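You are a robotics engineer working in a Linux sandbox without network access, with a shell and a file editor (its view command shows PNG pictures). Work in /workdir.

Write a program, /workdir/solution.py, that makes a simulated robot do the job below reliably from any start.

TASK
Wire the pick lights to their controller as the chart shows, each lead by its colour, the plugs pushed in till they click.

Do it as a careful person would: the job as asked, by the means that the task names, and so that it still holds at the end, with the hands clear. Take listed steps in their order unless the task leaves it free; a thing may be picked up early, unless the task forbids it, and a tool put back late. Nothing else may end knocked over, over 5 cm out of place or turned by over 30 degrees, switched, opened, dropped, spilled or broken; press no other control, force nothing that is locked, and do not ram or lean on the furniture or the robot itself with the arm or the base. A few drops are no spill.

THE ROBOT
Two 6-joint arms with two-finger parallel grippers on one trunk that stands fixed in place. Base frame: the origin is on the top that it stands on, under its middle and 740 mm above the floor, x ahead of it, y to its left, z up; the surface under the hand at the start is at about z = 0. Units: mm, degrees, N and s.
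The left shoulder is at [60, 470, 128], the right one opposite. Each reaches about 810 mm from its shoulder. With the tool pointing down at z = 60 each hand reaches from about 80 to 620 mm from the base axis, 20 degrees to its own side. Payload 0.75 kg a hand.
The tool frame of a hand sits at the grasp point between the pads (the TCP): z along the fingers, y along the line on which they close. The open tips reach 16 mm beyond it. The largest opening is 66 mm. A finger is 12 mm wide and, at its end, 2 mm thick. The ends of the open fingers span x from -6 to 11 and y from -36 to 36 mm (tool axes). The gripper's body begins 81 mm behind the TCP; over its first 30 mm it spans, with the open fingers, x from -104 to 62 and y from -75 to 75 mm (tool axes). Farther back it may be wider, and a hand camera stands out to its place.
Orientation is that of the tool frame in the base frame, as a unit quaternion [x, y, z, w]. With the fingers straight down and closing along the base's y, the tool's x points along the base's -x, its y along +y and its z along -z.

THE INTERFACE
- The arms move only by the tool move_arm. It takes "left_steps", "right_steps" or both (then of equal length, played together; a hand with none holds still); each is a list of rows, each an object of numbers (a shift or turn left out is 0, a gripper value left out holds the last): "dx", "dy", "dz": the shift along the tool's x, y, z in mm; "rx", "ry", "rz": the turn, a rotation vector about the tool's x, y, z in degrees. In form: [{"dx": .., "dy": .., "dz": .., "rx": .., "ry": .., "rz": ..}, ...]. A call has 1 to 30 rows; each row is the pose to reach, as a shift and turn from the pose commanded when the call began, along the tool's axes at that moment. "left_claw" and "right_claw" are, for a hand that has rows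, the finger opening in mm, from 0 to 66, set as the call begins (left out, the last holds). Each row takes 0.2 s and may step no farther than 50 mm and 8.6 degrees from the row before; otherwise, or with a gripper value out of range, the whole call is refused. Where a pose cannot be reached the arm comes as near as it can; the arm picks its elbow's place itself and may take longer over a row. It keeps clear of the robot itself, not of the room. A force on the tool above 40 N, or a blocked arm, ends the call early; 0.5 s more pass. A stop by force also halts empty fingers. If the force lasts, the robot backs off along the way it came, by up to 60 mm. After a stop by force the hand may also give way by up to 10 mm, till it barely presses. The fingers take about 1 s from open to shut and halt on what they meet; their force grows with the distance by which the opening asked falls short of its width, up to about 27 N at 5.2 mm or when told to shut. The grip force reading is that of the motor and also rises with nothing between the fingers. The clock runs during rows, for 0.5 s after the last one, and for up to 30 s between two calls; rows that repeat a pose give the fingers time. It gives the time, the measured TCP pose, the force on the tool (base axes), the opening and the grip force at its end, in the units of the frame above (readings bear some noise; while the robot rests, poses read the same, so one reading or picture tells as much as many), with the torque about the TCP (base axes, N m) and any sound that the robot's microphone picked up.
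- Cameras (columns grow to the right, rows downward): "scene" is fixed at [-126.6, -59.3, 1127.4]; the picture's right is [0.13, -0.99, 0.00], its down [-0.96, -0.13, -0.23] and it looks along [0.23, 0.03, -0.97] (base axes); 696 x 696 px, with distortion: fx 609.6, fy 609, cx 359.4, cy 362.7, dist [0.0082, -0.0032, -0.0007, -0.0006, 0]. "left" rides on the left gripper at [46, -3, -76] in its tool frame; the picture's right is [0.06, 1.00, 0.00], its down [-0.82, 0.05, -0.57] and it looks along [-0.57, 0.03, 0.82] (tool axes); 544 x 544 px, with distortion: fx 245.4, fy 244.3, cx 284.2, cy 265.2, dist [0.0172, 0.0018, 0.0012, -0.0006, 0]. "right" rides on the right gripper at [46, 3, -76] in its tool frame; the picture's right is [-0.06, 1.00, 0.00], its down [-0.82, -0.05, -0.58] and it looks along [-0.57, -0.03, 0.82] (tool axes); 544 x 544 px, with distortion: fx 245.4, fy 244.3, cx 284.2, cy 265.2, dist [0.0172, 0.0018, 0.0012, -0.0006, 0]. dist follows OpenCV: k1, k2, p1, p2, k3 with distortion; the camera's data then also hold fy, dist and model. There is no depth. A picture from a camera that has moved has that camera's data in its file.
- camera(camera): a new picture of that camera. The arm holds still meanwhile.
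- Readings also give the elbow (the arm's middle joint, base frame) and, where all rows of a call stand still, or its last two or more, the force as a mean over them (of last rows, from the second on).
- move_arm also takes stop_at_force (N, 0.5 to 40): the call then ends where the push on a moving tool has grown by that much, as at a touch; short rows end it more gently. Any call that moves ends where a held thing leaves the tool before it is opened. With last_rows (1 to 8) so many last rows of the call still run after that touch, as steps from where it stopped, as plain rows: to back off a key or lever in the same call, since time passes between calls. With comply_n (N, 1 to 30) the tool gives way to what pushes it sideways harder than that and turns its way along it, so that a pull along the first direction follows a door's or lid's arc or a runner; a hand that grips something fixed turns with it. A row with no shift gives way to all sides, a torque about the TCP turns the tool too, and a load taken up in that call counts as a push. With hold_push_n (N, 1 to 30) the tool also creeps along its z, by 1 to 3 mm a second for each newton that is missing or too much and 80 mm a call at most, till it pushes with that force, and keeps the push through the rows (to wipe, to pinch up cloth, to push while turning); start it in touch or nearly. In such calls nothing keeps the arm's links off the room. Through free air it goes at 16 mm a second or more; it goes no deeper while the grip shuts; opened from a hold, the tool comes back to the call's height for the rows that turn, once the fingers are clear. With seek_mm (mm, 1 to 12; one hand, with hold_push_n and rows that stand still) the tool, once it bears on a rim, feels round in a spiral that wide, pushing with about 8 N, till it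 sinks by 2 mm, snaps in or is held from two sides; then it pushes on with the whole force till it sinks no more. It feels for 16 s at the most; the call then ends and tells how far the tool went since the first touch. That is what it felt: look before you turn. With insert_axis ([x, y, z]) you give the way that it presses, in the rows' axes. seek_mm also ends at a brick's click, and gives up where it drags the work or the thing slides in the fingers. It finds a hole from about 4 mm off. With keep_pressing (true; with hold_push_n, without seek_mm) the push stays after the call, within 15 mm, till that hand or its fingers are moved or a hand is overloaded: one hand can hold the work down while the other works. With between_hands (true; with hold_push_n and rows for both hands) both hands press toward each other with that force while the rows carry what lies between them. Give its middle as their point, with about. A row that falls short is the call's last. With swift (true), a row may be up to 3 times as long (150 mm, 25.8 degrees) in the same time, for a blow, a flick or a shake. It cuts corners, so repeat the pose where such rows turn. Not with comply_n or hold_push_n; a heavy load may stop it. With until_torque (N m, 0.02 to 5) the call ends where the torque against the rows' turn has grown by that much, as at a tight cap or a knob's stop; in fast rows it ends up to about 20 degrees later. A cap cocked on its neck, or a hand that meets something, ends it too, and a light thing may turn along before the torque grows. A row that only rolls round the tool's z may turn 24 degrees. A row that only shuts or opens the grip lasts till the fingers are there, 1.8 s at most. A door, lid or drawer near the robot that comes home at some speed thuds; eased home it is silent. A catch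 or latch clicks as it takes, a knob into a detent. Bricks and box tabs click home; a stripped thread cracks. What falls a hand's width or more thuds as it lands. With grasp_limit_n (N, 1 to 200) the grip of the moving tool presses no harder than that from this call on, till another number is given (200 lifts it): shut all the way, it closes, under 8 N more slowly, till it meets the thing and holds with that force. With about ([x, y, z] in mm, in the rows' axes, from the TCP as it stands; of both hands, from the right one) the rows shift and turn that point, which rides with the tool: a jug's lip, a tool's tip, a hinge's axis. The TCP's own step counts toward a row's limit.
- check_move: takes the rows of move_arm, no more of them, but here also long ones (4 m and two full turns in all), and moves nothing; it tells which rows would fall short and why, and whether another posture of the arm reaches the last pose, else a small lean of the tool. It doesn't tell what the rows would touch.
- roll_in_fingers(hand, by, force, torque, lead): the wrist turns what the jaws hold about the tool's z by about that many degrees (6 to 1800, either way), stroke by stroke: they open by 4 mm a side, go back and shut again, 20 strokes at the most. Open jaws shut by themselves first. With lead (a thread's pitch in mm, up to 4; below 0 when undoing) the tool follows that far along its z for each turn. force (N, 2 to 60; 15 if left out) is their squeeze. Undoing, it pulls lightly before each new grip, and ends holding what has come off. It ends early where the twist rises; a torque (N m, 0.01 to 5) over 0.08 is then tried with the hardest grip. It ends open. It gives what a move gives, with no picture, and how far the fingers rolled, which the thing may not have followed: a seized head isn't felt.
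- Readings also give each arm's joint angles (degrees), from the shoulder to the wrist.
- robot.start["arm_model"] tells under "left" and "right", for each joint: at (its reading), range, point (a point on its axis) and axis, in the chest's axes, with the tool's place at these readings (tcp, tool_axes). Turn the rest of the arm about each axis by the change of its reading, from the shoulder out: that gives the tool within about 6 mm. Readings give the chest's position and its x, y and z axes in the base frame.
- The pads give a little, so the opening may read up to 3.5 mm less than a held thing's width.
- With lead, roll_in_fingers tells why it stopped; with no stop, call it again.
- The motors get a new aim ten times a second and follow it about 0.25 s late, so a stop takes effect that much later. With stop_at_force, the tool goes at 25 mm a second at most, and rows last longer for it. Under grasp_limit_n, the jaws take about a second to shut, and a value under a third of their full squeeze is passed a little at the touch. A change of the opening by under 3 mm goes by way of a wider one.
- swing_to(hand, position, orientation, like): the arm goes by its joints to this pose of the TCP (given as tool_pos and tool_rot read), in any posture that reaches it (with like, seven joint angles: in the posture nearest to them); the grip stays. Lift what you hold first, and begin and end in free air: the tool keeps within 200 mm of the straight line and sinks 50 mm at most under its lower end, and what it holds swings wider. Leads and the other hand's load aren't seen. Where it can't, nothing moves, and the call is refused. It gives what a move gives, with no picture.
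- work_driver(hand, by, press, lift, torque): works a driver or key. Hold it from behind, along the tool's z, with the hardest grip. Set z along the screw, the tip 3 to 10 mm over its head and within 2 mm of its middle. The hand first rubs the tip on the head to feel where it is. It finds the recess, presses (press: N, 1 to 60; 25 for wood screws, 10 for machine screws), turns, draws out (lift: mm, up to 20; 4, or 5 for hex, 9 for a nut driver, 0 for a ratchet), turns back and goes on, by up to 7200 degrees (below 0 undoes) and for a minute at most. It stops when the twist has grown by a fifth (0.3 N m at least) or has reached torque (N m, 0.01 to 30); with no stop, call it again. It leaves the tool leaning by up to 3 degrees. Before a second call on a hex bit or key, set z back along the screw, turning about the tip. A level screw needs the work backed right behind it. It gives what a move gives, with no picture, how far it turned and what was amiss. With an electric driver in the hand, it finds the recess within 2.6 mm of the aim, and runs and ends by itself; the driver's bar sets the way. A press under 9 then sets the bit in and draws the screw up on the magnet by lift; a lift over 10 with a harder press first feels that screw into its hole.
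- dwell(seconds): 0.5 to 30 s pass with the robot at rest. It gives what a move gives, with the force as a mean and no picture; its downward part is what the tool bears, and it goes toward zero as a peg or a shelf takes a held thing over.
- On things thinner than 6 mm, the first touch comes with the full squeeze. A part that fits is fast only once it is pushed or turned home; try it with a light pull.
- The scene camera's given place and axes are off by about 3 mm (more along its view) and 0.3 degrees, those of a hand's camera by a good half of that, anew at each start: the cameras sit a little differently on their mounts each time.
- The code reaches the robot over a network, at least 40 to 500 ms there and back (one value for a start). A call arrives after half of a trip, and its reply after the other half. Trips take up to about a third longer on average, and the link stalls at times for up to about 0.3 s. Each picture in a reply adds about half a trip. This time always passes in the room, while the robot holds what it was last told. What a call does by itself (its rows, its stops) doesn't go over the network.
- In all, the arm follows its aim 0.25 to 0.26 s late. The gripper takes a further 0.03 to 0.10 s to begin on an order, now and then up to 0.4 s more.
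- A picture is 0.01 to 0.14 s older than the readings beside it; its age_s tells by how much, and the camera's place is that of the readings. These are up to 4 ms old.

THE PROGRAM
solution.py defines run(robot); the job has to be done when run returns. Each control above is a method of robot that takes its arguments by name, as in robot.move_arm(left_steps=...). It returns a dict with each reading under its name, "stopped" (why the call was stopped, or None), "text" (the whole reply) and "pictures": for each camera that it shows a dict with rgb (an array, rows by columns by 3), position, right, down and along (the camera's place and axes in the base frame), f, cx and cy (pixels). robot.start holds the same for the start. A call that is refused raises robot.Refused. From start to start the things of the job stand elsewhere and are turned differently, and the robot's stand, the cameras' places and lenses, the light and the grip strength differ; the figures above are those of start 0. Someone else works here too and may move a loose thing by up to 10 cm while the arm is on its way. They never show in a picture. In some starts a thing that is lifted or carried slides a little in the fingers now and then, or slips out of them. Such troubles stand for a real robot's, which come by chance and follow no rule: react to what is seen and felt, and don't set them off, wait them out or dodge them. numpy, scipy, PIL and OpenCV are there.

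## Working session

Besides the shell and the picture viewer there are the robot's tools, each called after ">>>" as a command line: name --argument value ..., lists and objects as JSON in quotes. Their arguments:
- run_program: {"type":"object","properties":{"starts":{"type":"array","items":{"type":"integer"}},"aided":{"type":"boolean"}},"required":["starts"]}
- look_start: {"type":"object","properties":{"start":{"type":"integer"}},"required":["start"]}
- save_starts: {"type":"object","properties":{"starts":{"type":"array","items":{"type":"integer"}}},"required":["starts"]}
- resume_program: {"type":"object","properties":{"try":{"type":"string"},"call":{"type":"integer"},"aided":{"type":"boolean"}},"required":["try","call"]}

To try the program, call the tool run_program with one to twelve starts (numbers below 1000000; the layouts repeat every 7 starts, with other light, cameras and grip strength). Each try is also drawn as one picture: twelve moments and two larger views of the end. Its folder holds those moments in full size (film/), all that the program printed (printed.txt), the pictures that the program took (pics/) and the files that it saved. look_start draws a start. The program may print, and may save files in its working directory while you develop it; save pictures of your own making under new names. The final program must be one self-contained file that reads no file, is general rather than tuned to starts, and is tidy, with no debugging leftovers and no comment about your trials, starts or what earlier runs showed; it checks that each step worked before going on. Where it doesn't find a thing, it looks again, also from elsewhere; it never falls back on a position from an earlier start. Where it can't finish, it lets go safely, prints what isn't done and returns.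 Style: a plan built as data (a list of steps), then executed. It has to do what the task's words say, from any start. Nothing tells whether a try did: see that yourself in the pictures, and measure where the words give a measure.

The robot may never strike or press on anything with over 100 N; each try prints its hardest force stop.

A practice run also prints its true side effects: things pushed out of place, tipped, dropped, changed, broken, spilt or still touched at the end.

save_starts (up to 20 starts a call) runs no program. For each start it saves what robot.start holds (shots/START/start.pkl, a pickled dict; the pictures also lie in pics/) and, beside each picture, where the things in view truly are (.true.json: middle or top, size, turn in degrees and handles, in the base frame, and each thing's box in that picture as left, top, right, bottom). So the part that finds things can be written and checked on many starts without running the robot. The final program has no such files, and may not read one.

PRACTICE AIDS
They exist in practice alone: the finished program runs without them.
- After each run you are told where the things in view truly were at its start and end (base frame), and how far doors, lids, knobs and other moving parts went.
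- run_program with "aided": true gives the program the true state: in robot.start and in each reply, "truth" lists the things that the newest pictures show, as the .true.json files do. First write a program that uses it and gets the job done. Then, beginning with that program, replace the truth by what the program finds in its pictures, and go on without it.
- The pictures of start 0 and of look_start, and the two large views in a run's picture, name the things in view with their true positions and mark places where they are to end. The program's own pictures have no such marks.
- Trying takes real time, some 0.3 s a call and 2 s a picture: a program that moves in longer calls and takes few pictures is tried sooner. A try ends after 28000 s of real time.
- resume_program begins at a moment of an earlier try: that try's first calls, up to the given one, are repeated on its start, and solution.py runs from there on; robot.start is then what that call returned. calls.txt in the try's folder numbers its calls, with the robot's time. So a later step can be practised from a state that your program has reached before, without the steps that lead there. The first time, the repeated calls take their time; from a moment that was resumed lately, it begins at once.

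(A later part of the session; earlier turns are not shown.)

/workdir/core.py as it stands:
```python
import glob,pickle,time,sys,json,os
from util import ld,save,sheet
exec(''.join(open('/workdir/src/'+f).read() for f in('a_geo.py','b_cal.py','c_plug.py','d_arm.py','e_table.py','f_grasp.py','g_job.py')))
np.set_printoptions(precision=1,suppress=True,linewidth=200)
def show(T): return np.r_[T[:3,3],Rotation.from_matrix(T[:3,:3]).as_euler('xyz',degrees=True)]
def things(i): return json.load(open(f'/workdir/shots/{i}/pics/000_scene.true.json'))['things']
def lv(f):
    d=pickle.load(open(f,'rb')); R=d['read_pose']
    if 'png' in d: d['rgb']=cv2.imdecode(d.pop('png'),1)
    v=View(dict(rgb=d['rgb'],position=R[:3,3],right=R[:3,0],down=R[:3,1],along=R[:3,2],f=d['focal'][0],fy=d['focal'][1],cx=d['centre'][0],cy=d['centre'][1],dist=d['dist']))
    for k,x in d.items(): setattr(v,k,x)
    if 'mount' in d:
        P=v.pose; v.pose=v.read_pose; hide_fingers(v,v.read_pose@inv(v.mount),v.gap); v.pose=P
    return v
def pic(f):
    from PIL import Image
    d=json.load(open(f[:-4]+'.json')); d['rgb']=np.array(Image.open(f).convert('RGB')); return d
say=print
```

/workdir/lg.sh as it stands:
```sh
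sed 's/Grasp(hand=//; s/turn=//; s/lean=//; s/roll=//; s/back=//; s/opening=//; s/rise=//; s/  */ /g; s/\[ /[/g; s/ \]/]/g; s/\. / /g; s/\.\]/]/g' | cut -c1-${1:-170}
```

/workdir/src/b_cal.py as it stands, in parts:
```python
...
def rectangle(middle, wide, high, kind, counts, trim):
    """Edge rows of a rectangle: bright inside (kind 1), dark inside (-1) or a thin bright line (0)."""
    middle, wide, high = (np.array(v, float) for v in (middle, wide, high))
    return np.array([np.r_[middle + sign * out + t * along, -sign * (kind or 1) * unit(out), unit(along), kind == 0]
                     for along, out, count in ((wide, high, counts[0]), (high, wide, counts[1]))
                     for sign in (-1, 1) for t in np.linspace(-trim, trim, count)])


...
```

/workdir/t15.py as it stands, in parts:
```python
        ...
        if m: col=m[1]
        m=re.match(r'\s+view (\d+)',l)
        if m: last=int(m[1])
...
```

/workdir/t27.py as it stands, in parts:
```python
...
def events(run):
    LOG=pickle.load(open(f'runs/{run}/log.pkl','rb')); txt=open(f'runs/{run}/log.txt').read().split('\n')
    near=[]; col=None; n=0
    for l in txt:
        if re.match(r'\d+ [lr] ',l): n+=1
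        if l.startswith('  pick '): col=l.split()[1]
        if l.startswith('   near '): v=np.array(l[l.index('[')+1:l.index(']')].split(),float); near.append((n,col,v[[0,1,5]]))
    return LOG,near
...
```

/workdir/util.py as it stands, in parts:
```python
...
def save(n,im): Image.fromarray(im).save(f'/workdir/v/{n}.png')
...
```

>>> run_program --starts '[140,141,142,143,144,145,146]'

```text
start 140: the program ran to its end; ended at 668 s after 404 calls; force stops 0; side effects: none; picture: runs/031_start140/film.png
truly, at the start (base frame, mm): red lead middle [108.0, -5.0, 3.0]; red plug middle [209.0, -21.0, 7.0], turned -125.0 degrees; red plug middle [156.0, -95.0, 7.0], turned -125.0 degrees; green lead middle [88.0, 129.0, 3.0]; green plug middle [196.0, 131.0, 7.0], turned -125.0 degrees; green plug middle [145.0, 57.0, 7.0], turned -125.0 degrees; blue lead middle [-29.0, 234.0, 3.0]; blue plug middle [69.0, 261.0, 7.0], turned -101.0 degrees; blue plug middle [51.0, 173.0, 7.0], turned -101.0 degrees; yellow lead middle [-12.0, -167.0, 3.0]; yellow plug middle [89.0, -150.0, 7.0], turned -106.0 degrees; yellow plug middle [63.0, -236.0, 7.0], turned -106.0 degrees; wiring chart middle [434.0, -16.0, 131.0], turned -87.0 degrees
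truly, at the end (base frame, mm): red lead middle [135.0, 54.0, 15.0]; red plug middle [222.0, 114.0, 33.0], turned -90.0 degrees; red plug middle [222.0, -4.0, 34.0], turned -90.0 degrees; green lead middle [137.0, 204.0, 18.0]; green plug middle [222.0, 274.0, 33.0], turned -90.0 degrees; green plug middle [222.0, 166.0, 33.0], turned -90.0 degrees; blue lead middle [135.0, -117.0, 18.0]; blue plug middle [222.0, -56.0, 34.0], turned -90.0 degrees; blue plug middle [223.0, -174.0, 34.0], turned -90.0 degrees; yellow lead middle [133.0, -280.0, 17.0]; yellow plug middle [223.0, -226.0, 34.0], turned -90.0 degrees; yellow plug middle [221.0, -334.0, 33.0], turned -90.0 degrees; clip box middle [180.0, 600.0, 9.0], turned -95.0 degrees; soap box middle [50.0, 600.0, 9.0], turned -86.0 degrees; teal mailer right inner wall middle [88.0, 706.0, 2.0], turned to 0.0 degrees (shut 90.0, open 0.0); teal mailer right wall top middle [88.0, 740.0, 2.0], turned to 0.0 degrees (shut 90.0, open 0.0)
truly, parts that move: teal mailer right inner wall turns from 90 (shut) to 0 (open) degrees: 0 at the start, 0 to 0 on the way, 0 at the end; teal mailer right wall top turns from 90 (shut) to 0 (open) degrees: 0 at the start, 0 to 0 on the way, 0 at the end
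forced tug yellow [  86. -153.  -20.] True -> [array([  86. , -214.5,  -10. ]), array([  62., -243.,   10.])]
forced tug blue [ 51.5 172.5 -10. ] True -> [array([ 68. , 262.5, -40. ]), array([ 29., 222., -30.])]
Trouble at the step 'plug in both ends of the blue lead': INJECTED drop blue [154.   4.  72.]
Trouble at the step 'plug in both ends of the blue lead': the blue plug has moved
All four leads are wired as the chart shows, and every plug has latched.
picks 13 touches 9 shoves 0 troubles 2 pulls 0 views 125

start 141: the program crashed; ended at 980 s after 497 calls; force stops 1, the hardest at 68 N; side effects: none; picture: runs/031_start141/film.png
truly, at the start (base frame, mm): red lead middle [113.0, -224.0, 3.0]; red plug middle [207.0, -185.0, 7.0], turned -94.0 degrees; red plug middle [201.0, -275.0, 7.0], turned -94.0 degrees; green lead middle [66.0, 87.0, 3.0]; green plug middle [168.0, 97.0, 7.0], turned -111.0 degrees; green plug middle [135.0, 13.0, 7.0], turned -111.0 degrees; blue lead middle [69.0, 258.0, 3.0]; blue plug middle [170.0, 275.0, 7.0], turned -107.0 degrees; blue plug middle [143.0, 189.0, 7.0], turned -107.0 degrees; yellow lead middle [16.0, -290.0, 4.0]; yellow plug middle [113.0, -257.0, 7.0], turned -97.0 degrees; yellow plug middle [102.0, -346.0, 7.0], turned -97.0 degrees; wiring chart middle [405.0, 75.0, 131.0], turned -86.0 degrees
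truly, at the end (base frame, mm): red lead middle [157.0, -5.0, 13.0]; red plug middle [184.0, -160.0, 10.0], turned 116.0 degrees; red plug middle [222.0, 113.0, 34.0], turned 93.0 degrees; green lead middle [134.0, 220.0, 17.0]; green plug middle [221.0, 274.0, 34.0], turned -90.0 degrees; green plug middle [222.0, 166.0, 34.0], turned -90.0 degrees; blue lead middle [9.0, 281.0, 4.0]; blue plug middle [137.0, 315.0, 7.0], turned -90.0 degrees; blue plug middle [39.0, 191.0, 7.0], turned -107.0 degrees; yellow lead middle [164.0, -231.0, 18.0]; yellow plug middle [222.0, -226.0, 34.0], turned -90.0 degrees; yellow plug middle [219.0, -332.0, 34.0], turned -97.0 degrees; wiring chart middle [405.0, 75.0, 131.0], turned -86.0 degrees
truly, parts that move: teal mailer right inner wall turns from 90 (shut) to 0 (open) degrees: 0 at the start, 0 to 0 on the way, 0 at the end
ed lead': the red plug has moved
Trouble at the step 'plug in both ends of the red lead': the red plug has moved
Trouble at the step 'plug in both ends of the red lead': the red plug is out of this hand's reach
Trouble at the step 'plug in both ends of the red lead': the red plug has moved
Trouble at the step 'plug in both ends of the red lead': the red plug has moved
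Trouble at the step 'plug in both ends of the red lead': the red plug is out of this hand's reach
Trouble at the step 'plug in both ends of the red lead': stopped in row 6 (right hand): the force on the tool passed its limit at 68 N (the readings are from after the stop); the commanded pose is now the measured one
Trouble at the step 'plug in both ends of the red lead': the red plug has moved
Trouble at the step 'plug in both ends of the red lead': the red plug has moved
picks 24 touches 5 shoves 0 troubles 11 pulls 0 views 166
Traceback (most recent call last):
  File "solution.py", line 1431, in carry_out
    if step.action(*step.arguments):
       ~~~~~~~~~~~^^^^^^^^^^^^^^^^^
  File "solution.py", line 1394, in wire
    self.advance(colour, ports)
    ~~~~~~~~~~~~^^^^^^^^^^^^^^^
  File "solution.py", line 1374, in advance
    return self.plug_in(colour, plug, grasp, port)
           ~~~~~~~~~~~~^^^^^^^^^^^^^^^^^^^^^^^^^^^
  File "solution.py", line 1328, in plug_in
    grasp, in_hand = self.pick(colour, plug, grasp)
                     ~~~~~~~~~^^^^^^^^^^^^^^^^^^^^^
  File "solution.py", line 1170, in pick
    raise Trouble(f"the {colour} plug has moved")
<run_path>.Trouble: the red plug has moved

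During handling of the above exception, another exception occurred:

Traceback (most recent call last):
  File "solution.py", line 1521, in run
    _run(robot)
    ~~~~^^^^^^^
  File "solution.py", line 1450, in run
    carry_out(job, job.wiring_plan())
    ~~~~~~~~~^^^^^^^^^^^^^^^^^^^^^^^^
  File "solution.py", line 1435, in carry_out
    limit(job)  #DBG
    ~~~~~^^^^^
  File "solution.py", line 720, in limit
    if sum('TROUBLE' in l and 'INJECTED' not in l for l in LINES)>9: summary(job); raise SystemError('too many troubles')
                                                                                   ^^^^^^^^^^^^^^^^^^^^^^^^^^^^^^^^^^^^^^
SystemError: too many troubles

start 142: the program ran to its end; ended at 714 s after 420 calls; force stops 0; side effects: none; picture: runs/031_start142/film.png
truly, at the start (base frame, mm): red lead middle [35.0, -101.0, 3.0]; red plug middle [113.0, -36.0, 7.0], turned -77.0 degrees; red plug middle [134.0, -124.0, 7.0], turned -77.0 degrees; green lead middle [96.0, 133.0, 3.0]; green plug middle [197.0, 148.0, 7.0], turned -108.0 degrees; green plug middle [170.0, 62.0, 7.0], turned -108.0 degrees; blue lead middle [84.0, 243.0, 3.0]; blue plug middle [176.0, 286.0, 7.0], turned -91.0 degrees; blue plug middle [175.0, 196.0, 7.0], turned -91.0 degrees; yellow lead middle [40.0, -272.0, 3.0]; yellow plug middle [133.0, -231.0, 7.0], turned -93.0 degrees; yellow plug middle [129.0, -321.0, 7.0], turned -93.0 degrees; wiring chart middle [483.0, -22.0, 131.0], turned -96.0 degrees
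truly, at the end (base frame, mm): red lead middle [135.0, 51.0, 17.0]; red plug middle [222.0, 114.0, 34.0], turned -90.0 degrees; red plug middle [222.0, -4.0, 33.0], turned -90.0 degrees; green lead middle [134.0, 220.0, 17.0]; green plug middle [222.0, 274.0, 33.0], turned -90.0 degrees; green plug middle [223.0, 166.0, 34.0], turned -90.0 degrees; blue lead middle [135.0, -113.0, 17.0]; blue plug middle [222.0, -56.0, 33.0], turned -90.0 degrees; blue plug middle [222.0, -174.0, 34.0], turned -90.0 degrees; yellow lead middle [133.0, -279.0, 17.0]; yellow plug middle [222.0, -226.0, 33.0], turned -90.0 degrees; yellow plug middle [221.0, -334.0, 33.0], turned -90.0 degrees
forced tug red [110. -39.  10.] True -> [array([126.5, -36. ,  50. ]), array([ 155., -120.,   50.])]
tug trouble the right hand did not get to [  21. -311.   37.]
Trouble at the step 'plug in both ends of the red lead': INJECTED drop red [163. 112.  72.]
Trouble at the step 'plug in both ends of the blue lead': stopped in row 3 (left hand): the held thing left the tool; the commanded pose is now the measured one
All four leads are wired as the chart shows, and every plug has latched.
picks 16 touches 8 shoves 0 troubles 2 pulls 0 views 129

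start 143: the program ran to its end; ended at 706 s after 421 calls; force stops 1, the hardest at 46 N; side effects: none; picture: runs/031_start143/film.png
truly, at the start (base frame, mm): red lead middle [78.0, -148.0, 3.0]; red plug middle [146.0, -72.0, 7.0], turned -67.0 degrees; red plug middle [180.0, -155.0, 7.0], turned -67.0 degrees; green lead middle [107.0, 125.0, 6.0]; green plug middle [207.0, 106.0, 7.0], turned -129.0 degrees; green plug middle [150.0, 36.0, 7.0], turned -129.0 degrees; blue lead middle [-3.0, 117.0, 3.0]; blue plug middle [75.0, 184.0, 7.0], turned -76.0 degrees; blue plug middle [97.0, 96.0, 7.0], turned -76.0 degrees; yellow lead middle [14.0, -294.0, 3.0]; yellow plug middle [77.0, -220.0, 7.0], turned -68.0 degrees; yellow plug middle [116.0, -287.0, 7.0], turned -60.0 degrees; wiring chart middle [459.0, -146.0, 131.0], turned -99.0 degrees
truly, at the end (base frame, mm): red lead middle [135.0, 53.0, 17.0]; red plug middle [223.0, 114.0, 34.0], turned -90.0 degrees; red plug middle [222.0, -4.0, 33.0], turned -90.0 degrees; green lead middle [136.0, 212.0, 18.0]; green plug middle [222.0, 274.0, 33.0], turned -90.0 degrees; green plug middle [223.0, 166.0, 34.0], turned -90.0 degrees; blue lead middle [135.0, -111.0, 16.0]; blue plug middle [222.0, -56.0, 34.0], turned -90.0 degrees; blue plug middle [222.0, -174.0, 33.0], turned -90.0 degrees; yellow lead middle [133.0, -282.0, 17.0]; yellow plug middle [222.0, -226.0, 34.0], turned -90.0 degrees; yellow plug middle [221.0, -334.0, 33.0], turned -89.0 degrees; clip box middle [180.0, 600.0, 9.0], turned -95.0 degrees; soap box middle [50.0, 600.0, 9.0], turned -86.0 degrees; wiring chart middle [459.0, -146.0, 131.0], turned -99.0 degrees; teal mailer right inner wall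 middle [88.0, 706.0, 2.0], turned to 0.0 degrees (shut 90.0, open 0.0)
truly, parts that move: teal mailer right inner wall turns from 90 (shut) to 0 (open) degrees: 0 at the start, 0 to 0 on the way, 0 at the end; teal mailer right wall top turns from 90 (shut) to 0 (open) degrees: 0 at the start, 0 to 0 on the way, 0 at the end
tug trouble stopped in row 1 (right hand): the force on the tool passed its limit at 46 N (the readings are from after the stop); the commanded pose is now the measured one
tug trouble the fingers did not close on the blue cable
Trouble at the step 'plug in both ends of the green lead': INJECTED drop green [169. 147.  72.]
Trouble at the step 'plug in both ends of the green lead': INJECTED drop green [174. 160.  72.]
All four leads are wired as the chart shows, and every plug has latched.
picks 14 touches 11 shoves 0 troubles 2 pulls 0 views 125

start 144: the program ran to its end; ended at 541 s after 347 calls; force stops 1, the hardest at 40 N; side effects: none; picture: runs/031_start144/film.png
truly, at the start (base frame, mm): red lead middle [70.0, -100.0, 3.0]; red plug middle [141.0, -28.0, 7.0], turned -71.0 degrees; red plug middle [171.0, -113.0, 7.0], turned -71.0 degrees; green lead middle [20.0, 125.0, 3.0]; green plug middle [117.0, 156.0, 7.0], turned -99.0 degrees; green plug middle [103.0, 67.0, 7.0], turned -99.0 degrees; blue lead middle [-74.0, 190.0, 3.0]; blue plug middle [13.0, 243.0, 7.0], turned -85.0 degrees; blue plug middle [21.0, 153.0, 7.0], turned -85.0 degrees; yellow lead middle [-24.0, -237.0, 3.0]; yellow plug middle [78.0, -242.0, 7.0], turned -119.0 degrees; yellow plug middle [35.0, -321.0, 7.0], turned -119.0 degrees; wiring chart middle [428.0, 67.0, 131.0], turned -91.0 degrees
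truly, at the end (base frame, mm): red lead middle [135.0, 55.0, 17.0]; red plug middle [222.0, 114.0, 34.0], turned -90.0 degrees; red plug middle [222.0, -4.0, 33.0], turned -90.0 degrees; green lead middle [133.0, 220.0, 17.0]; green plug middle [222.0, 274.0, 33.0], turned -90.0 degrees; green plug middle [222.0, 166.0, 33.0], turned -90.0 degrees; blue lead middle [135.0, -116.0, 17.0]; blue plug middle [222.0, -56.0, 34.0], turned -90.0 degrees; blue plug middle [222.0, -174.0, 34.0], turned -90.0 degrees; yellow lead middle [134.0, -279.0, 17.0]; yellow plug middle [222.0, -226.0, 34.0], turned -90.0 degrees; yellow plug middle [222.0, -334.0, 33.0], turned -90.0 degrees; clip box middle [180.0, 600.0, 9.0], turned -95.0 degrees; wiring chart middle [428.0, 67.0, 131.0], turned -91.0 degrees
forced tug green [ 99.5  64.5 -10. ] True -> [array([119. , 157.5, -50. ]), array([104. ,  76.5, -40. ])]
forced tug blue [ 24.5 183.   20. ] True -> [array([  2., 255., -20.]), array([ -1., 234.,  10.])]
tug trouble stopped in row 1 (right hand): the force on the tool passed its limit at 40 N (the readings are from after the stop); the commanded pose is now the measured one
All four leads are wired as the chart shows, and every plug has latched.
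picks 10 touches 8 shoves 0 troubles 0 pulls 0 views 105

start 145: the program ran to its end; ended at 816 s after 388 calls; force stops 1, the hardest at 40 N; side effects: none; picture: runs/031_start145/film.png
truly, at the start (base frame, mm): red lead middle [79.0, -116.0, 3.0]; red plug middle [181.0, -124.0, 7.0], turned -121.0 degrees; red plug middle [135.0, -201.0, 7.0], turned -121.0 degrees; green lead middle [35.0, 101.0, 3.0]; green plug middle [141.0, 107.0, 7.0], turned -118.0 degrees; green plug middle [99.0, 27.0, 7.0], turned -118.0 degrees; blue lead middle [-28.0, 185.0, 3.0]; blue plug middle [60.0, 237.0, 7.0], turned -85.0 degrees; blue plug middle [67.0, 147.0, 7.0], turned -85.0 degrees; yellow lead middle [7.0, -302.0, 3.0]; yellow plug middle [97.0, -253.0, 7.0], turned -88.0 degrees; yellow plug middle [101.0, -343.0, 7.0], turned -88.0 degrees; wiring chart middle [438.0, -130.0, 131.0], turned -77.0 degrees
truly, at the end (base frame, mm): red lead middle [135.0, 55.0, 17.0]; red plug middle [222.0, 114.0, 34.0], turned -90.0 degrees; red plug middle [222.0, -4.0, 33.0], turned -90.0 degrees; green lead middle [134.0, 212.0, 17.0]; green plug middle [222.0, 274.0, 34.0], turned -90.0 degrees; green plug middle [222.0, 166.0, 33.0], turned -90.0 degrees; blue lead middle [135.0, -116.0, 18.0]; blue plug middle [222.0, -56.0, 34.0], turned -90.0 degrees; blue plug middle [222.0, -174.0, 34.0], turned -90.0 degrees; yellow lead middle [133.0, -280.0, 18.0]; yellow plug middle [222.0, -226.0, 34.0], turned -90.0 degrees; yellow plug middle [222.0, -334.0, 34.0], turned -90.0 degrees; wiring chart middle [438.0, -130.0, 131.0], turned -77.0 degrees
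forced tug blue [ 68. 144.   0.] True -> [array([ 60.5, 238.5, -30. ]), array([ 54.5, 178.5, -20. ])]
tug trouble the right hand did not get to [ -15. -340.   33.]
tug trouble stopped in row 1 (left hand): the force on the tool passed its limit at 40 N (the readings are from after the stop); the commanded pose is now the measured one
All four leads are wired as the chart shows, and every plug has latched.
picks 12 touches 9 shoves 0 troubles 0 pulls 0 views 116

start 146: the program ran to its end; ended at 708 s after 386 calls; force stops 0; side effects: none; picture: runs/031_start146/film.png
truly, at the start (base frame, mm): red lead middle [31.0, -179.0, 3.0]; red plug middle [94.0, -98.0, 7.0], turned -64.0 degrees; red plug middle [133.0, -179.0, 7.0], turned -64.0 degrees; green lead middle [95.0, 37.0, 3.0]; green plug middle [193.0, 65.0, 7.0], turned -100.0 degrees; green plug middle [177.0, -23.0, 7.0], turned -100.0 degrees; blue lead middle [-41.0, 154.0, 3.0]; blue plug middle [5.0, 245.0, 7.0], turned -53.0 degrees; yellow lead middle [35.0, -293.0, 3.0]; yellow plug middle [131.0, -257.0, 7.0], turned -96.0 degrees; yellow plug middle [122.0, -347.0, 7.0], turned -96.0 degrees; wiring chart middle [449.0, -29.0, 131.0], turned -102.0 degrees
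truly, at the end (base frame, mm): red lead middle [135.0, 55.0, 17.0]; red plug middle [222.0, 114.0, 34.0], turned -90.0 degrees; red plug middle [222.0, -4.0, 34.0], turned -90.0 degrees; green lead middle [134.0, 219.0, 18.0]; green plug middle [222.0, 274.0, 33.0], turned -90.0 degrees; green plug middle [222.0, 166.0, 34.0], turned -90.0 degrees; blue lead middle [135.0, -116.0, 17.0]; blue plug middle [222.0, -56.0, 33.0], turned -90.0 degrees; blue plug middle [222.0, -174.0, 34.0], turned -90.0 degrees; yellow lead middle [134.0, -280.0, 18.0]; yellow plug middle [222.0, -226.0, 33.0], turned -90.0 degrees; yellow plug middle [222.0, -334.0, 34.0], turned -90.0 degrees; clip box middle [180.0, 600.0, 9.0], turned -95.0 degrees; soap box middle [50.0, 600.0, 9.0], turned -86.0 degrees; teal mailer right inner wall middle [88.0, 706.0, 2.0], turned to 0.0 degrees (shut 90.0, open 0.0); teal mailer right wall top middle [88.0, 740.0, 2.0], turned to 0.0 degrees (shut 90.0, open 0.0)
truly, parts that move: teal mailer right inner wall turns from 90 (shut) to 0 (open) degrees: 0 at the start, 0 to 0 on the way, 0 at the end; teal mailer right wall top turns from 90 (shut) to 0 (open) degrees: 0 at the start, 0 to 0 on the way, 0 at the end; teal mailer right lid wing turns from 90 (shut) to 0 (open) degrees: 0 at the start, 0 to 0 on the way, 0 at the end
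forced tug yellow [ 119. -348.  -10.] True -> [array([ 126.5, -253.5,  -30. ]), array([  93.5, -333. ,  -40. ])]
forced tug red [ 93.5 -99.   30. ] True -> [array([ 108.5, -163.5,   20. ]), array([ 132.5, -181.5,   30. ])]
forced tug blue [ 59. 171.  40.] True -> [array([  6.5, 252. ,  10. ]), array([ 60.5, 219. ,  30. ])]
Trouble at the step 'plug in both ends of the yellow lead': INJECTED drop yellow [ 130. -194.   72.]
All four leads are wired as the chart shows, and every plug has latched.
picks 12 touches 9 shoves 0 troubles 1 pulls 0 views 116
```

```bash
cd /workdir; for s in 142 143 144 145; do echo == $s; grep -A9 "^  tug" runs/031_start$s/log.txt | grep -v "match\|view\|look_at" | sh lg.sh 190; done
```

```text
== 142
 tug red [110 -39 6.4 0 0 10] at [-13 -103.5 6.4 0 0 -90] by [46.3 -52.5] 'right', 180, 25, 0, 5, 30, 1)
85 r travel<travel [-13 -107 37] err [1.2 -0.7 -0.7 -0.1 -0.7 0.3] F [-1 -0 2] gap 29.8
86 r tug [-13 -107 17] err [3.7 0.7 1 0.4 -0.7 -0.2] F [2 -9 17] gap 29.0
89 r tug [-17 -106 18] err [0 0 0 0 0 0] F [-3 -3 10] gap 3.4
91 r tug [33 -159 27] err [-0.1 0.9 -1 0.5 0.5 -0.1] F [-3 5 -2] gap 3.4
93 r release [33 -158 26] err [0 0 0 -0 -0 -0] F [-1 -0 0] gap 26.0
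95 r release [33 -158 51] err [1.3 1.6 2.3 0.2 -0.2 -0.4] F [-1 1 -4] gap 26.0
100 r travel<travel [135 -175 205] err [-1.6 1.3 -1.3 0.1 0.4 0.3] F [-1 -5 -2] gap 65.7
--
 tug yellow [128 -319.5 6.4 0 0 0] at [24.5 -312 6.4 0 0 -10] by [-6.4 69.7] 'right', 0, 25, 0, 5, 30, 1)
114 r travel<travel [21 -311 37] err [1.2 -0.6 23 -0.1 -0.5 -0.3] F [0 -0 2] gap 30.2 !! right hand out of reach, approached as far as the arm can: row 15 (row 15: the arm would meet the rob
116 r release [23 -312 59] err [0 0 0 0 -0 0] F [-0 1 2] gap 25.8
118 r release [23 -312 84] err [-0.2 0.1 1.8 0.5 0.4 0] F [0 2 -5] gap 25.8
122 r travel<travel [250 -430 225] err [-0.4 1.6 -4.2 0.6 1.2 0.1] F [-2 -1 -3] gap 25.8
125 l travel<travel [135 175 205] err [1.2 -0.5 -3.2 0.8 -0.2 -0.1] F [-1 5 -2] gap 66.0
131 l travel<travel [250 430 225] err [-3 1.1 1.7 -0.6 0.3 0.2] F [-0 -1 -1] gap 66.0
== 143
 tug yellow [107 -286.5 6.5 0 0 30] at [66.5 -312 6.5 0 0 -150] by [-16.9 67.9] 'right', 180, -20, 0, 5, 30, 1)
84 r travel<travel [74 -307 34] err [-2.5 0.3 1.1 0.2 -0.3 -0] F [0 1 2] gap 30.0
86 r tug [74 -307 14] err [1.1 1 2 0.1 0.3 -0.5] F [-0 -6 36] gap 30.6
87 r grip [75 -303 16] err [0 0 0 -0 -0 0] F [-2 7 7] gap 26.5 !! stopped in row 1 (right hand): the force on the tool passed its limit at 46 N (the readings are from after the stop); the co
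89 r release [77 -307 16] err [0 0 0 -0 -0 -0] F [2 4 4] gap 25.8
90 r release [77 -307 41] err [1.4 -4.8 -1.7 -0.6 -0.4 1] F [1 1 -5] gap 25.8
--
 tug blue [95 94.5 6.5 0 0 10] at [24.5 76.5 6.5 0 0 -160] by [25.2 65.3] 'left', 0, 15, 0, 5, 30, 1)
108 l travel<travel [25 77 36] err [-0.1 2 2.2 0.3 -0.4 -0.2] F [-0 -1 2] gap 30.1
109 l tug [25 77 16] err [-0.1 0.2 11.1 0.1 -0.6 -0.1] F [0 -1 2] gap 30.1 !! left hand out of reach, approached as far as the arm can: row 4 (row 4: the arm would meet the robot's body; sho
111 l tug [25 77 26] err [0 0 0 -0 0 0] F [0 -1 2] gap 0.1
114 l release [25 78 26] err [0 0 0 0 0 0] F [1 0 1] gap 25.8
115 l release [25 78 51] err [0.7 -0.8 -1 0.4 0.4 -0] F [0 -1 -4] gap 25.8
== 144
 tug green [99.5 64.5 5.9 0 0 -10] at [-13 91.5 5.9 0 0 -30] by [33 61.7] 'left', 0, 15, 0, 5, 30, 1)
72 l travel<travel [-13 92 36] err [-0.3 0.7 -1.3 0.4 -0.8 -0.3] F [-1 -1 3] gap 29.8
73 l tug [-13 92 16] err [2.7 -0.7 2.5 -0 -0.3 0.3] F [-0 2 15] gap 29.0
76 l tug [-11 91 18] err [0 0 0 0 0 0] F [-1 4 13] gap 3.0
78 l tug [20 153 26] err [0.7 -0.1 -1.7 -0.2 0.1 0.3] F [-3 -5 -2] gap 3.0
80 l release [21 154 24] err [0 0 0 -0 -0 -0] F [-1 -2 -1] gap 26.2
81 l release [21 154 49] err [-0.1 -0.2 0.2 -0.1 0.3 -0.2] F [0 0 -4] gap 26.2
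84 l travel<travel [135 175 205] err [0.1 1.8 0.3 -0.4 0.3 0.2] F [1 0 -4] gap 65.8
--
 tug blue [24.5 183 5.9 0 0 20] at [-25 165 5.9 0 0 -160] by [-26.6 64.7] 'left', 0, 15, 0, 5, 30, 1)
99 l travel<travel [-25 165 36] err [1.9 -0.1 -1.3 0 -0.6 0.2] F [0 1 1] gap 30.1
100 l tug [-25 165 16] err [0.2 -0.7 2.4 -0.2 -0 -0] F [2 3 12] gap 30.4
102 l tug [-25 165 18] err [0 0 0 0 -0 -0] F [3 6 15] gap 2.7
104 l tug [-51 230 26] err [-0.6 -1.3 0.5 -0.1 -0.1 -0.6] F [-0 -5 -2] gap 2.7
106 l release [-52 230 26] err [0 0 0 0 -0 -0] F [-0 -4 -0] gap 25.6
108 l release [-52 230 51] err [0.8 0.6 -0.7 0 -0.2 0.2] F [-0 1 -5] gap 25.6
114 l travel<travel [135 175 205] err [0.3 2.6 -3.4 0.5 0.5 0.1] F [-0 5 -3] gap 65.6
--
 tug yellow [36.5 -322.5 5.9 0 0 -30] at [-23.5 -289.5 5.9 0 0 -30] by [-30.5 63] 'right', 0, 15, 0, 5, 30, 1)
129 r travel<travel [-24 -289 36] err [2.2 1.7 0.7 -0 -0.7 0.1] F [-1 0 2] gap 30.1
130 r tug [-24 -289 16] err [0.9 -0 2.2 0.1 -0.3 -0.1] F [2 -1 24] gap 30.0
131 r grip [-22 -287 18] err [0 0 0 -0 0 0] F [3 4 7] gap 16.4 !! stopped in row 1 (right hand): the force on the tool passed its limit at 40 N (the readings are from after the stop); the co
133 r release [-24 -290 18] err [0 0 0 0 0 0] F [0 1 -0] gap 26.3
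134 r release [-24 -290 43] err [-1.6 -3.3 0.1 -0.9 0.2 -1] F [-1 0 -5] gap 26.3
138 r travel<travel [250 -430 225] err [-2.9 -0.7 -6 0.1 1.8 -0.4] F [-3 -1 -4] gap 26.3
142 l travel<travel [135 175 205] err [-0.5 -0.1 -5.4 0.9 0.5 -0.2] F [1 4 -2] gap 65.6
== 145
 tug blue [68 144 5.9 0 0 0] at [-20.5 138 5.9 0 0 0] by [-5.8 69.8] 'left', 0, 15, 0, 5, 30, 1)
96 l travel<travel [-21 138 36] err [0.9 3.5 -1.7 0.2 -0.8 -0.3] F [-1 -1 2] gap 29.9
97 l tug [-21 138 16] err [1.1 -0.7 3.4 -0.2 0 0.4] F [1 6 18] gap 29.2
100 l tug [-20 137 19] err [0 0 0 0 -0 -0] F [1 7 17] gap 3.4
102 l tug [-27 208 26] err [-0.1 -1.9 -2.8 0.1 0.1 0.3] F [-3 -5 -2] gap 3.1
105 l release [-27 206 23] err [0 0 0 0 0 0] F [-1 -3 -2] gap 26.4
106 l release [-27 206 48] err [-0.9 -0.7 0.9 -0.3 0.3 -0.4] F [0 -1 -4] gap 26.4
110 l travel<travel [135 175 205] err [0 1.7 -1.1 0.2 0.4 -0] F [0 3 -3] gap 66.1
--
 tug yellow [105.5 -345 5.9 0 0 0] at [-5.5 -342 5.9 0 0 -10] by [-11.4 69.1] 'right', 180, -20, 0, 5, 30, 1)
134 r travel<travel [-15 -340 33] err [3.1 0.2 38.5 0.5 -0.9 0.6] F [0 1 3] gap 29.9 !! right hand out of reach, approached as far as the arm can: row 3 (row 3: the arm would meet the robot'
136 r release [-11 -341 71] err [0 0 0 -0 0 0] F [1 0 3] gap 26.0
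137 r release [-11 -341 96] err [-0 -0.8 0.9 0.1 0.4 -0.3] F [0 1 -3] gap 26.0
--
 tug green [96.5 27 5.9 0 0 -30] at [-8.5 118.5 5.9 0 0 -120] by [49 50] 'left', 0, 15, 0, 5, 30, 1)
160 l travel<travel [-8 119 36] err [2.9 1.4 0.2 0.2 -1 -0.2] F [0 -1 2] gap 30.0
162 l tug [-8 119 16] err [2.9 -1 3.5 -0.3 -0 0.3] F [2 9 21] gap 30.3
164 l grip [-8 118 19] err [0 0 0 0 0 0] F [0 -2 -1] gap 16.2 !! stopped in row 1 (left hand): the force on the tool passed its limit at 40 N (the readings are from after the stop); the comm
166 l release [-8 119 19] err [0 0 0 -0 -0 -0] F [1 2 0] gap 26.0
168 l release [-8 119 44] err [0 1.3 -1.2 0.5 0 -0.2] F [0 -0 -4] gap 26.0
173 l travel<travel [135 175 205] err [0 0.9 -1.8 0.3 0.1 0.4] F [-0 4 -3] gap 66.2
```

```bash
cd /workdir; grep -h "STEP\|  pick\|lay down\|  tug\|in port\|TROUBLE\|hover\|  near\|in hand" runs/031_start141/log.txt | grep -v "^[0-9]" | sh lg.sh 130
```

```text
STEP park the left hand
STEP park the right hand
STEP find the chart and the boxes
STEP measure the boxes with the right hand
STEP measure the boxes with the left hand
 tug green [134 13.5 6.5 0 0 -20] at [14 87 6.5 0 0 -90] by [59.1 37.5] 'left', 0, 25, 0, 5, 30, 1)
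 tug yellow [98 -346.5 6.5 0 0 -10] at [8 -330 6.5 0 0 -20] by [-13 68.8] 'right', 180, -20, 0, 5, 30, 1)
STEP make room for the yellow lead
 pick red [198.5 -274.5 6.5 0 0 0] 'right', 0, 15, 0, 5, 30, 1)
 hover [198 -275.7 6.8 0.1 -0.6 -3.5] 0.84
 near [197.8 -275.8 7.1 0 -0.7 -3.6] 0.72 'right', 0, 15, 0, 5, 30, 1)
 in hand [0.4 0 -0.1 -1.1 0.9 0.3] tips [-5 0.1 -3.8] 0.61
 lay down [10 -320 6.5 0 0 -20]
STEP plug in both ends of the yellow lead
 pick yellow [69.5 -310.5 6.5 0 0 -30] 'right', 0, 25, 0, 5, 30, 1)
 hover [71.9 -310.9 5.2 -0.2 -2 -27.1] 0.73
 near [71.5 -310.7 5.9 -1.1 -0.4 -27.3] 0.69 'right', 0, 25, 0, 5, 30, 1)
 in hand [0.2 0.7 0.2 0.3 1.6 0.2] tips [-4.9 -0.7 -4.6] 0.50
 lay down [160 -330 6.5 0 0 -60]
 pick yellow [158 -327 6.5 0 0 -30] 'right', 0, 15, 0, 5, 30, 1)
 hover [157.4 -327.2 5.6 -0.2 0.1 -31] 0.70
 near [157.2 -327.3 5.9 -1 -4.2 -31.3] 0.65 'right', 0, 15, 0, 5, 30, 1)
 in hand [-0 0.3 1 -0.3 3.1 0.4] tips [-2.8 -0.2 -6.1] 0.57
 in hand [-0.4 -0.2 0.7 0.2 -0.8 -0] tips [-2.5 -0 -6.8] 0.59
 in port 8 [12.2 0.3 0.2] 0.84 latched
 pick yellow [134 -222 6.6 0 0 10] 'right', 0, 15, 0, 5, 30, 1)
 hover [134.1 -222.2 6.5 -0.1 0.1 10.3] 0.82
 near [133.7 -222.3 7.6 -0.3 2.4 10.5] 0.79 'right', 0, 15, 0, 5, 26, 5.5)
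 in hand [1.6 -0.2 -1.2 -1.3 -2.1 0.4] tips [-6.7 0.2 1] 0.71
 lay down [140 -240 6.6 0 0 0]
 pick yellow [143 -240 6.6 0 0 0] 'right', 0, 15, 0, 5, 30, 1)
 hover [141.9 -239.9 7.1 -1.1 2.6 0.6] 0.86
 near [141.7 -240 7.4 -1 2.5 0.4] 0.79 'right', 0, 15, 0, 5, 23, 1)
 in hand [0.7 0.2 0.9 0.6 4 -0.1] tips [-4.5 -0.3 -6.5] 0.57
 in hand [-0.3 -0.3 -0.4 -0.7 -0.7 -0.1] tips [-4.2 0 -6] 0.70
 in port 7 [12.4 0.3 0.5] 0.89 latched
STEP make room for the green lead
 pick blue [167 277.5 6.6 0 0 -10] 'left', 0, 15, 0, 5, 30, 1)
 hover [166.2 273.9 5.9 -0.6 -0.2 -17.3] 0.73
 near [166.6 273.9 5.2 -2 -2.3 -17.7] 0.71 'left', 0, 15, 0, 5, 30, 1)
 in hand [-1 -0.5 1.4 0.2 1 -0.1] tips [-3.1 0.5 -5.3] 0.79
 lay down [170 330 6.6 0 0 20]
 pick blue [140 187.5 6.6 0 0 -20] 'left', 0, 15, 0, 5, 30, 1)
 hover [140 188 5.6 -2.3 -2.4 -17.8] 0.77
 near [140.2 187.9 5.4 -1.4 -1.4 -17.9] 0.62 'left', 0, 15, 0, 5, 30, 1)
 in hand [-0.8 -0.3 1.8 0.3 2.6 0.5] tips [-2.6 0.3 -6.1] 0.68
 lay down [30 190 6.6 0 0 0]
STEP plug in both ends of the green lead
 pick green [189.5 85.5 6.6 0 0 -60] 'left', 0, 15, 0, 5, 30, 1)
 hover [188.5 88.4 7.7 0.2 3.5 -56.9] 0.84
 near [188.7 88 6.7 0.2 0.7 -56.9] 0.84 'left', 0, 15, 0, 5, 30, 1)
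 in hand [0.1 0.2 0.3 0.1 2.1 0.9] tips [-5.3 -0.1 -5.3] 0.68
TROUBLE Trouble('INJECTED drop green [169 272 72]')
 pick green [200 271.5 6.6 0 0 10] 'left', 0, 15, 0, 5, 30, 1)
 hover [198.1 271 6.2 -0.3 -0.3 10.8] 0.84
 near [198.3 271 5.9 -0.4 -1.5 10.9] 0.84 'left', 0, 15, 0, 5, 30, 1)
 in hand [-0.9 -0.9 1.5 -1.5 0.1 -0.2] tips [-4.2 1 -6] 0.57
 in hand [0.4 0.2 -0.3 -0 1 0.4] tips [-4.6 0.9 -5.7] 0.64
 in port 1 [11.7 0.3 1.3] 0.70 latched
 pick green [144.5 54 6.5 0 0 -60] 'left', 0, 15, 0, 5, 30, 1)
 hover [142.5 55.8 7.5 0.5 3.7 -61.9] 0.84
 near [142.7 55.4 6.4 -0.1 1 -62.1] 0.81 'left', 0, 15, 0, 5, 30, 1)
 in hand [-0.4 0.1 0.6 0.3 2.3 0] tips [-3.5 -0.1 -5.2] 0.79
 in hand [-0.2 -0.6 -0.6 -0.8 -3.4 -0] tips [-3.5 0.5 -4.3] 0.57
 in port 2 [12.1 0.2 -0.5] 0.79 latched
STEP make room for the red lead
STEP plug in both ends of the red lead
 tug red [90.5 -403.5 6.4 0 0 -30] at [78.5 -339 6.4 0 0 -90] by [15.9 68.2] 'right', 180, -20, 0, 5, 30, 1)
 pick red [210.5 -184.5 6.4 0 0 -40] 'right', 0, 25, 0, 5, 30, 1)
 hover [210 -185.2 6.5 0.1 1.9 -43.8] 0.80
 near [209.7 -184.9 7 -0.2 1.1 -43.7] 0.65 'right', 0, 25, 0, 5, 30, 1)
 in hand [0.3 0.2 0.5 0.9 -1.9 0] tips [-4.1 -0.3 -4.5] 0.66
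 lay down [140 100 6.4 0 0 60]
 pick red [102.5 -237 6.4 0 0 -110] 'right', 0, 15, -20, 5, 30, 1)
 hover [103.4 -236.4 6.9 -4.5 1.5 -110.2] 0.86
 near [103.5 -236.5 7.2 -4.7 1.9 -110.3] 0.70 'right', 0, 15, -20, 1, 23, 1)
 in hand [2.5 0.7 -1.1 5.2 -11.7 0.5] tips [-2.7 -0.5 1.8] 0.66
 lay down [170 0 6.4 0 0 0]
 pick red [179 1.5 6.4 0 0 130] 'right', 0, -5, 0, 5, 30, 1)
 hover [174.8 -1.1 13.2 13.6 -22.1 153.4] 0.79
 near [174.8 -1.1 13 15 -22 153.3] 0.70 'right', 0, -5, 0, 5, 30, 1)
 in hand [0.5 0 -1.9 -1.2 -13.3 0.1] tips [-4.5 0 -1.5] 0.77
 lay down [120 90 6.4 0 0 0]
 pick red [120.5 91.5 6.4 0 0 30] 'left', 0, 15, 0, 5, 30, 1)
 hover [120.2 91.2 7.5 -0.1 1.2 31.6] 0.79
 near [120.6 91.5 6.9 0.4 1.5 31.8] 0.76 'left', 0, 15, 0, 5, 30, 1)
 in hand [0.2 -0.8 0.5 -0 1.9 -0.2] tips [-2.9 0.8 -6] 0.77
 in hand [0.4 0.4 -0.3 -0 -0.9 -0.1] tips [-3.4 0.5 -5.6] 0.73
 in port 3 [11.9 0 0.9] 0.84 latched
 pick red [167 -175.5 6.3 0 0 -80] 'right', 0, 25, 0, 5, 30, 1)
 hover [169.3 -185 0.5 -1.7 6.3 -80] 0.61
 near [169 -177.8 6.5 2.1 -2.3 -78.4] 0.35 'right', 0, -5, 10, 5, 26, 5.5)
TROUBLE Trouble('the red plug has moved')
 pick red [167 -175.5 6.3 0 0 -80] 'right', 0, 25, 0, 5, 30, 1)
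 hover [169.2 -184.3 1.1 -1.9 4.8 -80.5] 0.52
 near [168.8 -178.2 6 0.2 -4.4 -78.9] 0.33 'right', 0, -5, 10, 5, 30, 1)
TROUBLE Trouble('the red plug has moved')
 pick red [167 -175.5 6.3 0 0 -80] 'right', 0, 25, 0, 5, 30, 1)
 hover [169.7 -185.8 -0 -0.3 4.8 -79.5] 0.57
TROUBLE Trouble("the red plug is out of this hand's reach")
 pick red [167 -175.5 6.3 0 0 -80] 'right', 0, 25, 0, 5, 30, 1)
 hover [169.4 -185.1 1.2 -3.2 7 -79.9] 0.55
 near [168.9 -177.8 6.5 4.5 -5.8 -77.6] 0.30 'right', 0, -5, 10, 5, 26, 5.5)
TROUBLE Trouble('the red plug has moved')
 pick red [167 -175.5 6.3 0 0 -80] 'right', 0, 25, 0, 5, 30, 1)
 hover [169.1 -185.4 0.7 -2.3 6.8 -80.2] 0.62
 near [168.5 -178 6.4 -0.8 -4.1 -79.2] 0.33 'right', 0, -5, 10, 5, 30, 1)
TROUBLE Trouble('the red plug has moved')
 pick red [167 -175.5 6.3 0 0 -80] 'right', 0, 25, 0, 5, 30, 1)
 hover [169.3 -184.7 1.1 -2.7 5.4 -80.7] 0.55
TROUBLE Trouble("the red plug is out of this hand's reach")
 pick red [167 -175.5 6.3 0 0 -80] 'right', 0, 25, 0, 5, 30, 1)
 hover [169.6 -185.5 1.4 -2.7 12.3 -81.1] 0.64
 near [169.2 -178.3 5.4 3.9 -9.7 -77.9] 0.40 'right', 0, -5, 10, 5, 26, 5.5)
TROUBLE Trouble('stopped in row 6 (right hand): the force on the tool passed its limit at 68 N (the readings are from after the st
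 pick red [182 -157.5 6.3 0 0 -60] 'right', 0, 15, 0, 5, 30, 1)
 hover [187 -167.4 -0.8 1.2 -0.6 -62.6] 0.50
 near [187.8 -169.4 3.7 -1.5 -7.8 -63.1] 0.31 'right', 0, 25, 0, 5, 30, 1)
TROUBLE Trouble('the red plug has moved')
 pick red [182 -157.5 6.3 0 0 -60] 'right', 0, 15, 0, 5, 30, 1)
 hover [188.2 -170 1.3 2.4 27.9 -62.9] 0.46
 near [188.2 -172.6 1.9 -4.4 27.7 -68.1] 0.35 'right', 0, 15, 0, 5, 23, 1)
TROUBLE Trouble('the red plug has moved')
 pick red [182 -157.5 6.3 0 0 -60] 'right', 0, 15, 0, 5, 30, 1)
 hover [188.2 -169.9 0.5 0.9 25.9 -64.2] 0.55
 near [180.9 -158.9 11.7 7.8 -6.2 -60] 0.29 'right', 0, 25, 0, 5, 30, 1)
TROUBLE Trouble('the red plug has moved')
```

```bash
cd /workdir; grep -n -B14 -A3 "68 N" runs/031_start141/log.txt | grep -v match | head -24 | sh lg.sh 200; grep -n "view\|  pick\|lay down" runs/031_start141/log.txt | sed -n '/tug\|210.5/,$p' | head -50 | sh lg.sh 60 | tr '\n' ' '; cat vs.py crop.py
```

```text
813- pick red [167 -175.5 6.3 0 0 -80] 'right', 0, 25, 0, 5, 30, 1)
814-907 r travel<travel [166 -167 61] err [-0.2 -1.2 -0.5 -0.4 -0.2 -0] F [-1 1 2] gap 43.7
815- view 151
817- hover [169.6 -185.5 1.4 -2.7 12.3 -81.1] 0.64
818-910 r pick [167 -179 34] err [-1 -1.2 0.7 0.2 -0 0.1] F [1 5 -1] gap 25.8
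819- view 152
820- near [169.2 -178.3 5.4 3.9 -9.7 -77.9] 0.40 'right', 0, -5, 10, 5, 26, 5.5)
821-912 r pick [167 -179 22] err [0.1 0.2 -0.7 -0.1 0.3 -0.1] F [-0 -0 4] gap 25.9
822:915 r grip [167 -174 31] err [0 0 0 0 -0 0] F [-2 -1 5] gap 2.9 !! stopped in row 6 (right hand): the force on the tool passed its limit at 68 N (the readings are from after the stop); the command
823:TROUBLE Trouble('stopped in row 6 (right hand): the force on the tool passed its limit at 68 N (the readings are from after the stop); the commanded pose is now the measured one')
824-917 r release [168 -176 31] err [0 0 0 -0 0 -0] F [1 2 -1] gap 26.2
825-919 r release [168 -176 56] err [-0.3 -3.1 -1.3 -1 0.1 -0.1] F [0 1 -6] gap 26.2
826-923 r travel<travel [135 -175 205] err [1.3 -1.3 -0.5 -0.1 -0.1 -0.5] F [0 1 -3] gap 65.4
537: pick red [210.5 -184.5 6.4 0 0 -40] 'right', 0, 25, 0,  539: view 91 544: view 92 549: view 93 553: lay down [140 100 6.4 0 0 60] 559: view 94 561: view 95 566: pick red [102.5 -237 6.4 0 0 -110] 'right', 0, 15, -20, 568: view 96 573: view 97 578: view 98 582: lay down [170 0 6.4 0 0 0] 588: view 99 590: view 100 595: pick red [179 1.5 6.4 0 0 130] 'right', 0, -5, 0, 5, 30 597: view 101 602: view 102 607: view 103 611: lay down [120 90 6.4 0 0 0] 617: view 104 619: view 105 623: view 106 625: view 107 629: view 108 631: view 109 635: view 110 637: view 111 641: view 112 643: view 113 645: view 114 649: view 115 651: view 116 653: view 117 655: pick red [120.5 91.5 6.4 0 0 30] 'left', 0, 15, 0, 5, 3 657: view 118 661: view 119 666: view 120 670: view 121 689: view 122 692: view 123 694: view 124 697: view 125 699: view 126 702: pick red [167 -175.5 6.3 0 0 -80] 'right', 0, 25, 0, 5, 704: view 127 708: view 128 714: view 129 716: view 130 719: pick red [167 -175.5 6.3 0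 0 -80] 'right', 0, 25, 0, 5, 721: view 131 from core import *
run=sys.argv[1]; ims=[]; S=float(os.environ.get('S',0.7))
for n in sys.argv[2:]:
    if n[0]=='m': im=cv2.imread(f'runs/{run}/map{int(n[1:]):03d}.png')[...,::-1]; im=cv2.resize(im,(int(544*S),int(544*S*im.shape[0]/im.shape[1]))); im=np.vstack([im,np.zeros((int(544*S)-im.shape[0],im.shape[1],3),np.uint8)])
    else: im=cv2.resize(lv(f'runs/{run}/v{int(n):03d}.pkl').rgb[::-1,::-1],(int(544*S),)*2,interpolation=cv2.INTER_AREA if S<1 else 2)
    im=im.copy(); cv2.putText(im,n,(5,20),0,0.7,(255,255,0),2); ims.append(im)
c=min(len(ims),int(os.environ.get('C',4)))
while len(ims)%c: ims.append(ims[0]*0)
save('s',np.vstack([np.hstack(ims[i:i+c]) for i in range(0,len(ims),c)]))
from core import *
# crop.py run:view:x:y ... -> zoom round the table point
ims=[]
for a in sys.argv[1:]:
    run,n,x,y=a.split(':'); v=lv(f'runs/{run}/v{int(n):03d}.pkl'); R=int(os.environ.get('R',90))
    c=v.project(np.array([[float(x),float(y),7]]))[0]
    M=np.array([[-R/190,0,c[0]+R],[0,-R/190,c[1]+R]])
    im=cv2.warpAffine(v.rgb,M,(380,380),flags=cv2.INTER_CUBIC|cv2.WARP_INVERSE_MAP)
    cv2.putText(im,a[4:],(5,20),0,0.55,(255,255,0),1); ims.append(im)
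c=min(4,len(ims))
while len(ims)%c: ims.append(ims[0]*0)
save('s',np.vstack([np.hstack(ims[i:i+c]) for i in range(0,len(ims),c)]))
```

```bash
cd /workdir; C=4 S=0.68 python3 vs.py 031_start141 91 95 100 101 105 126 151 152
```

```text
(no output)
```

View /workdir/v/s.png

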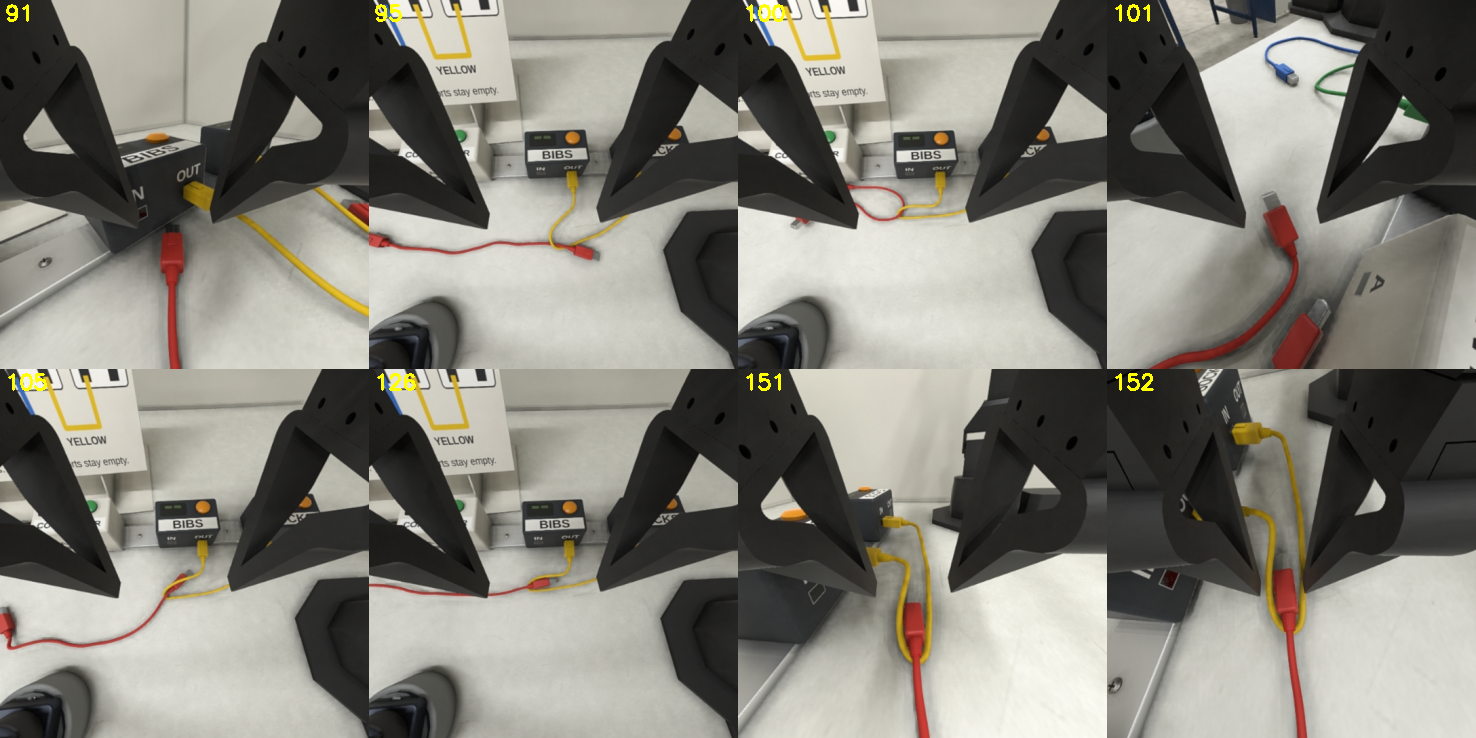

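```bash
cd /workdir; cat > maps.py <<'E'
from core import *
import re
# maps.py run... -> the table map at the start of each plug-in step and before blue picks
rows=[]
for run in sys.argv[1:]:
    n=None; ims=[]; last=None
    for l in open(f'runs/{run}/log.txt'):
        m=re.match(r'   view (\d+)',l)
        if m and os.path.exists(f'runs/{run}/map{int(m[1]):03d}.png'): n=int(m[1])
        tag=l.split()[-2] if l.startswith('STEP plug') else 'p' if l.startswith('  pick '+os.environ.get('COL','blue')) else None
        if tag and n!=last:
            last=n; im=cv2.imread(f'runs/{run}/map{n:03d}.png')[...,::-1][:230,40:600].copy()
            px=lambda x,y:(int((480-y)/1.5-40),int((250-x)/1.5))
            for a,b in((274,166),(114,-4),(-56,-174),(-226,-334)): cv2.rectangle(im,px(236,a),px(65,b),(70,70,70))
            im=cv2.resize(im,None,fx=.55,fy=.55,interpolation=cv2.INTER_AREA); cv2.putText(im,f'{run[-3:]} {n} {tag}',(2,120),0,0.4,(255,255,255)); ims.append(im)
    C=int(os.environ.get('C',5)); ims=ims[:C] if 'CUT' in os.environ else ims
    while len(ims)%C: ims.append(ims[0]*0)
    rows+=[np.hstack(ims[i:i+C]) for i in range(0,len(ims),C)]
save('s',np.vstack(rows))
E
python3 maps.py 030_start30{1,2,3,4,5,6,0}
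```

```text
(no output)
```

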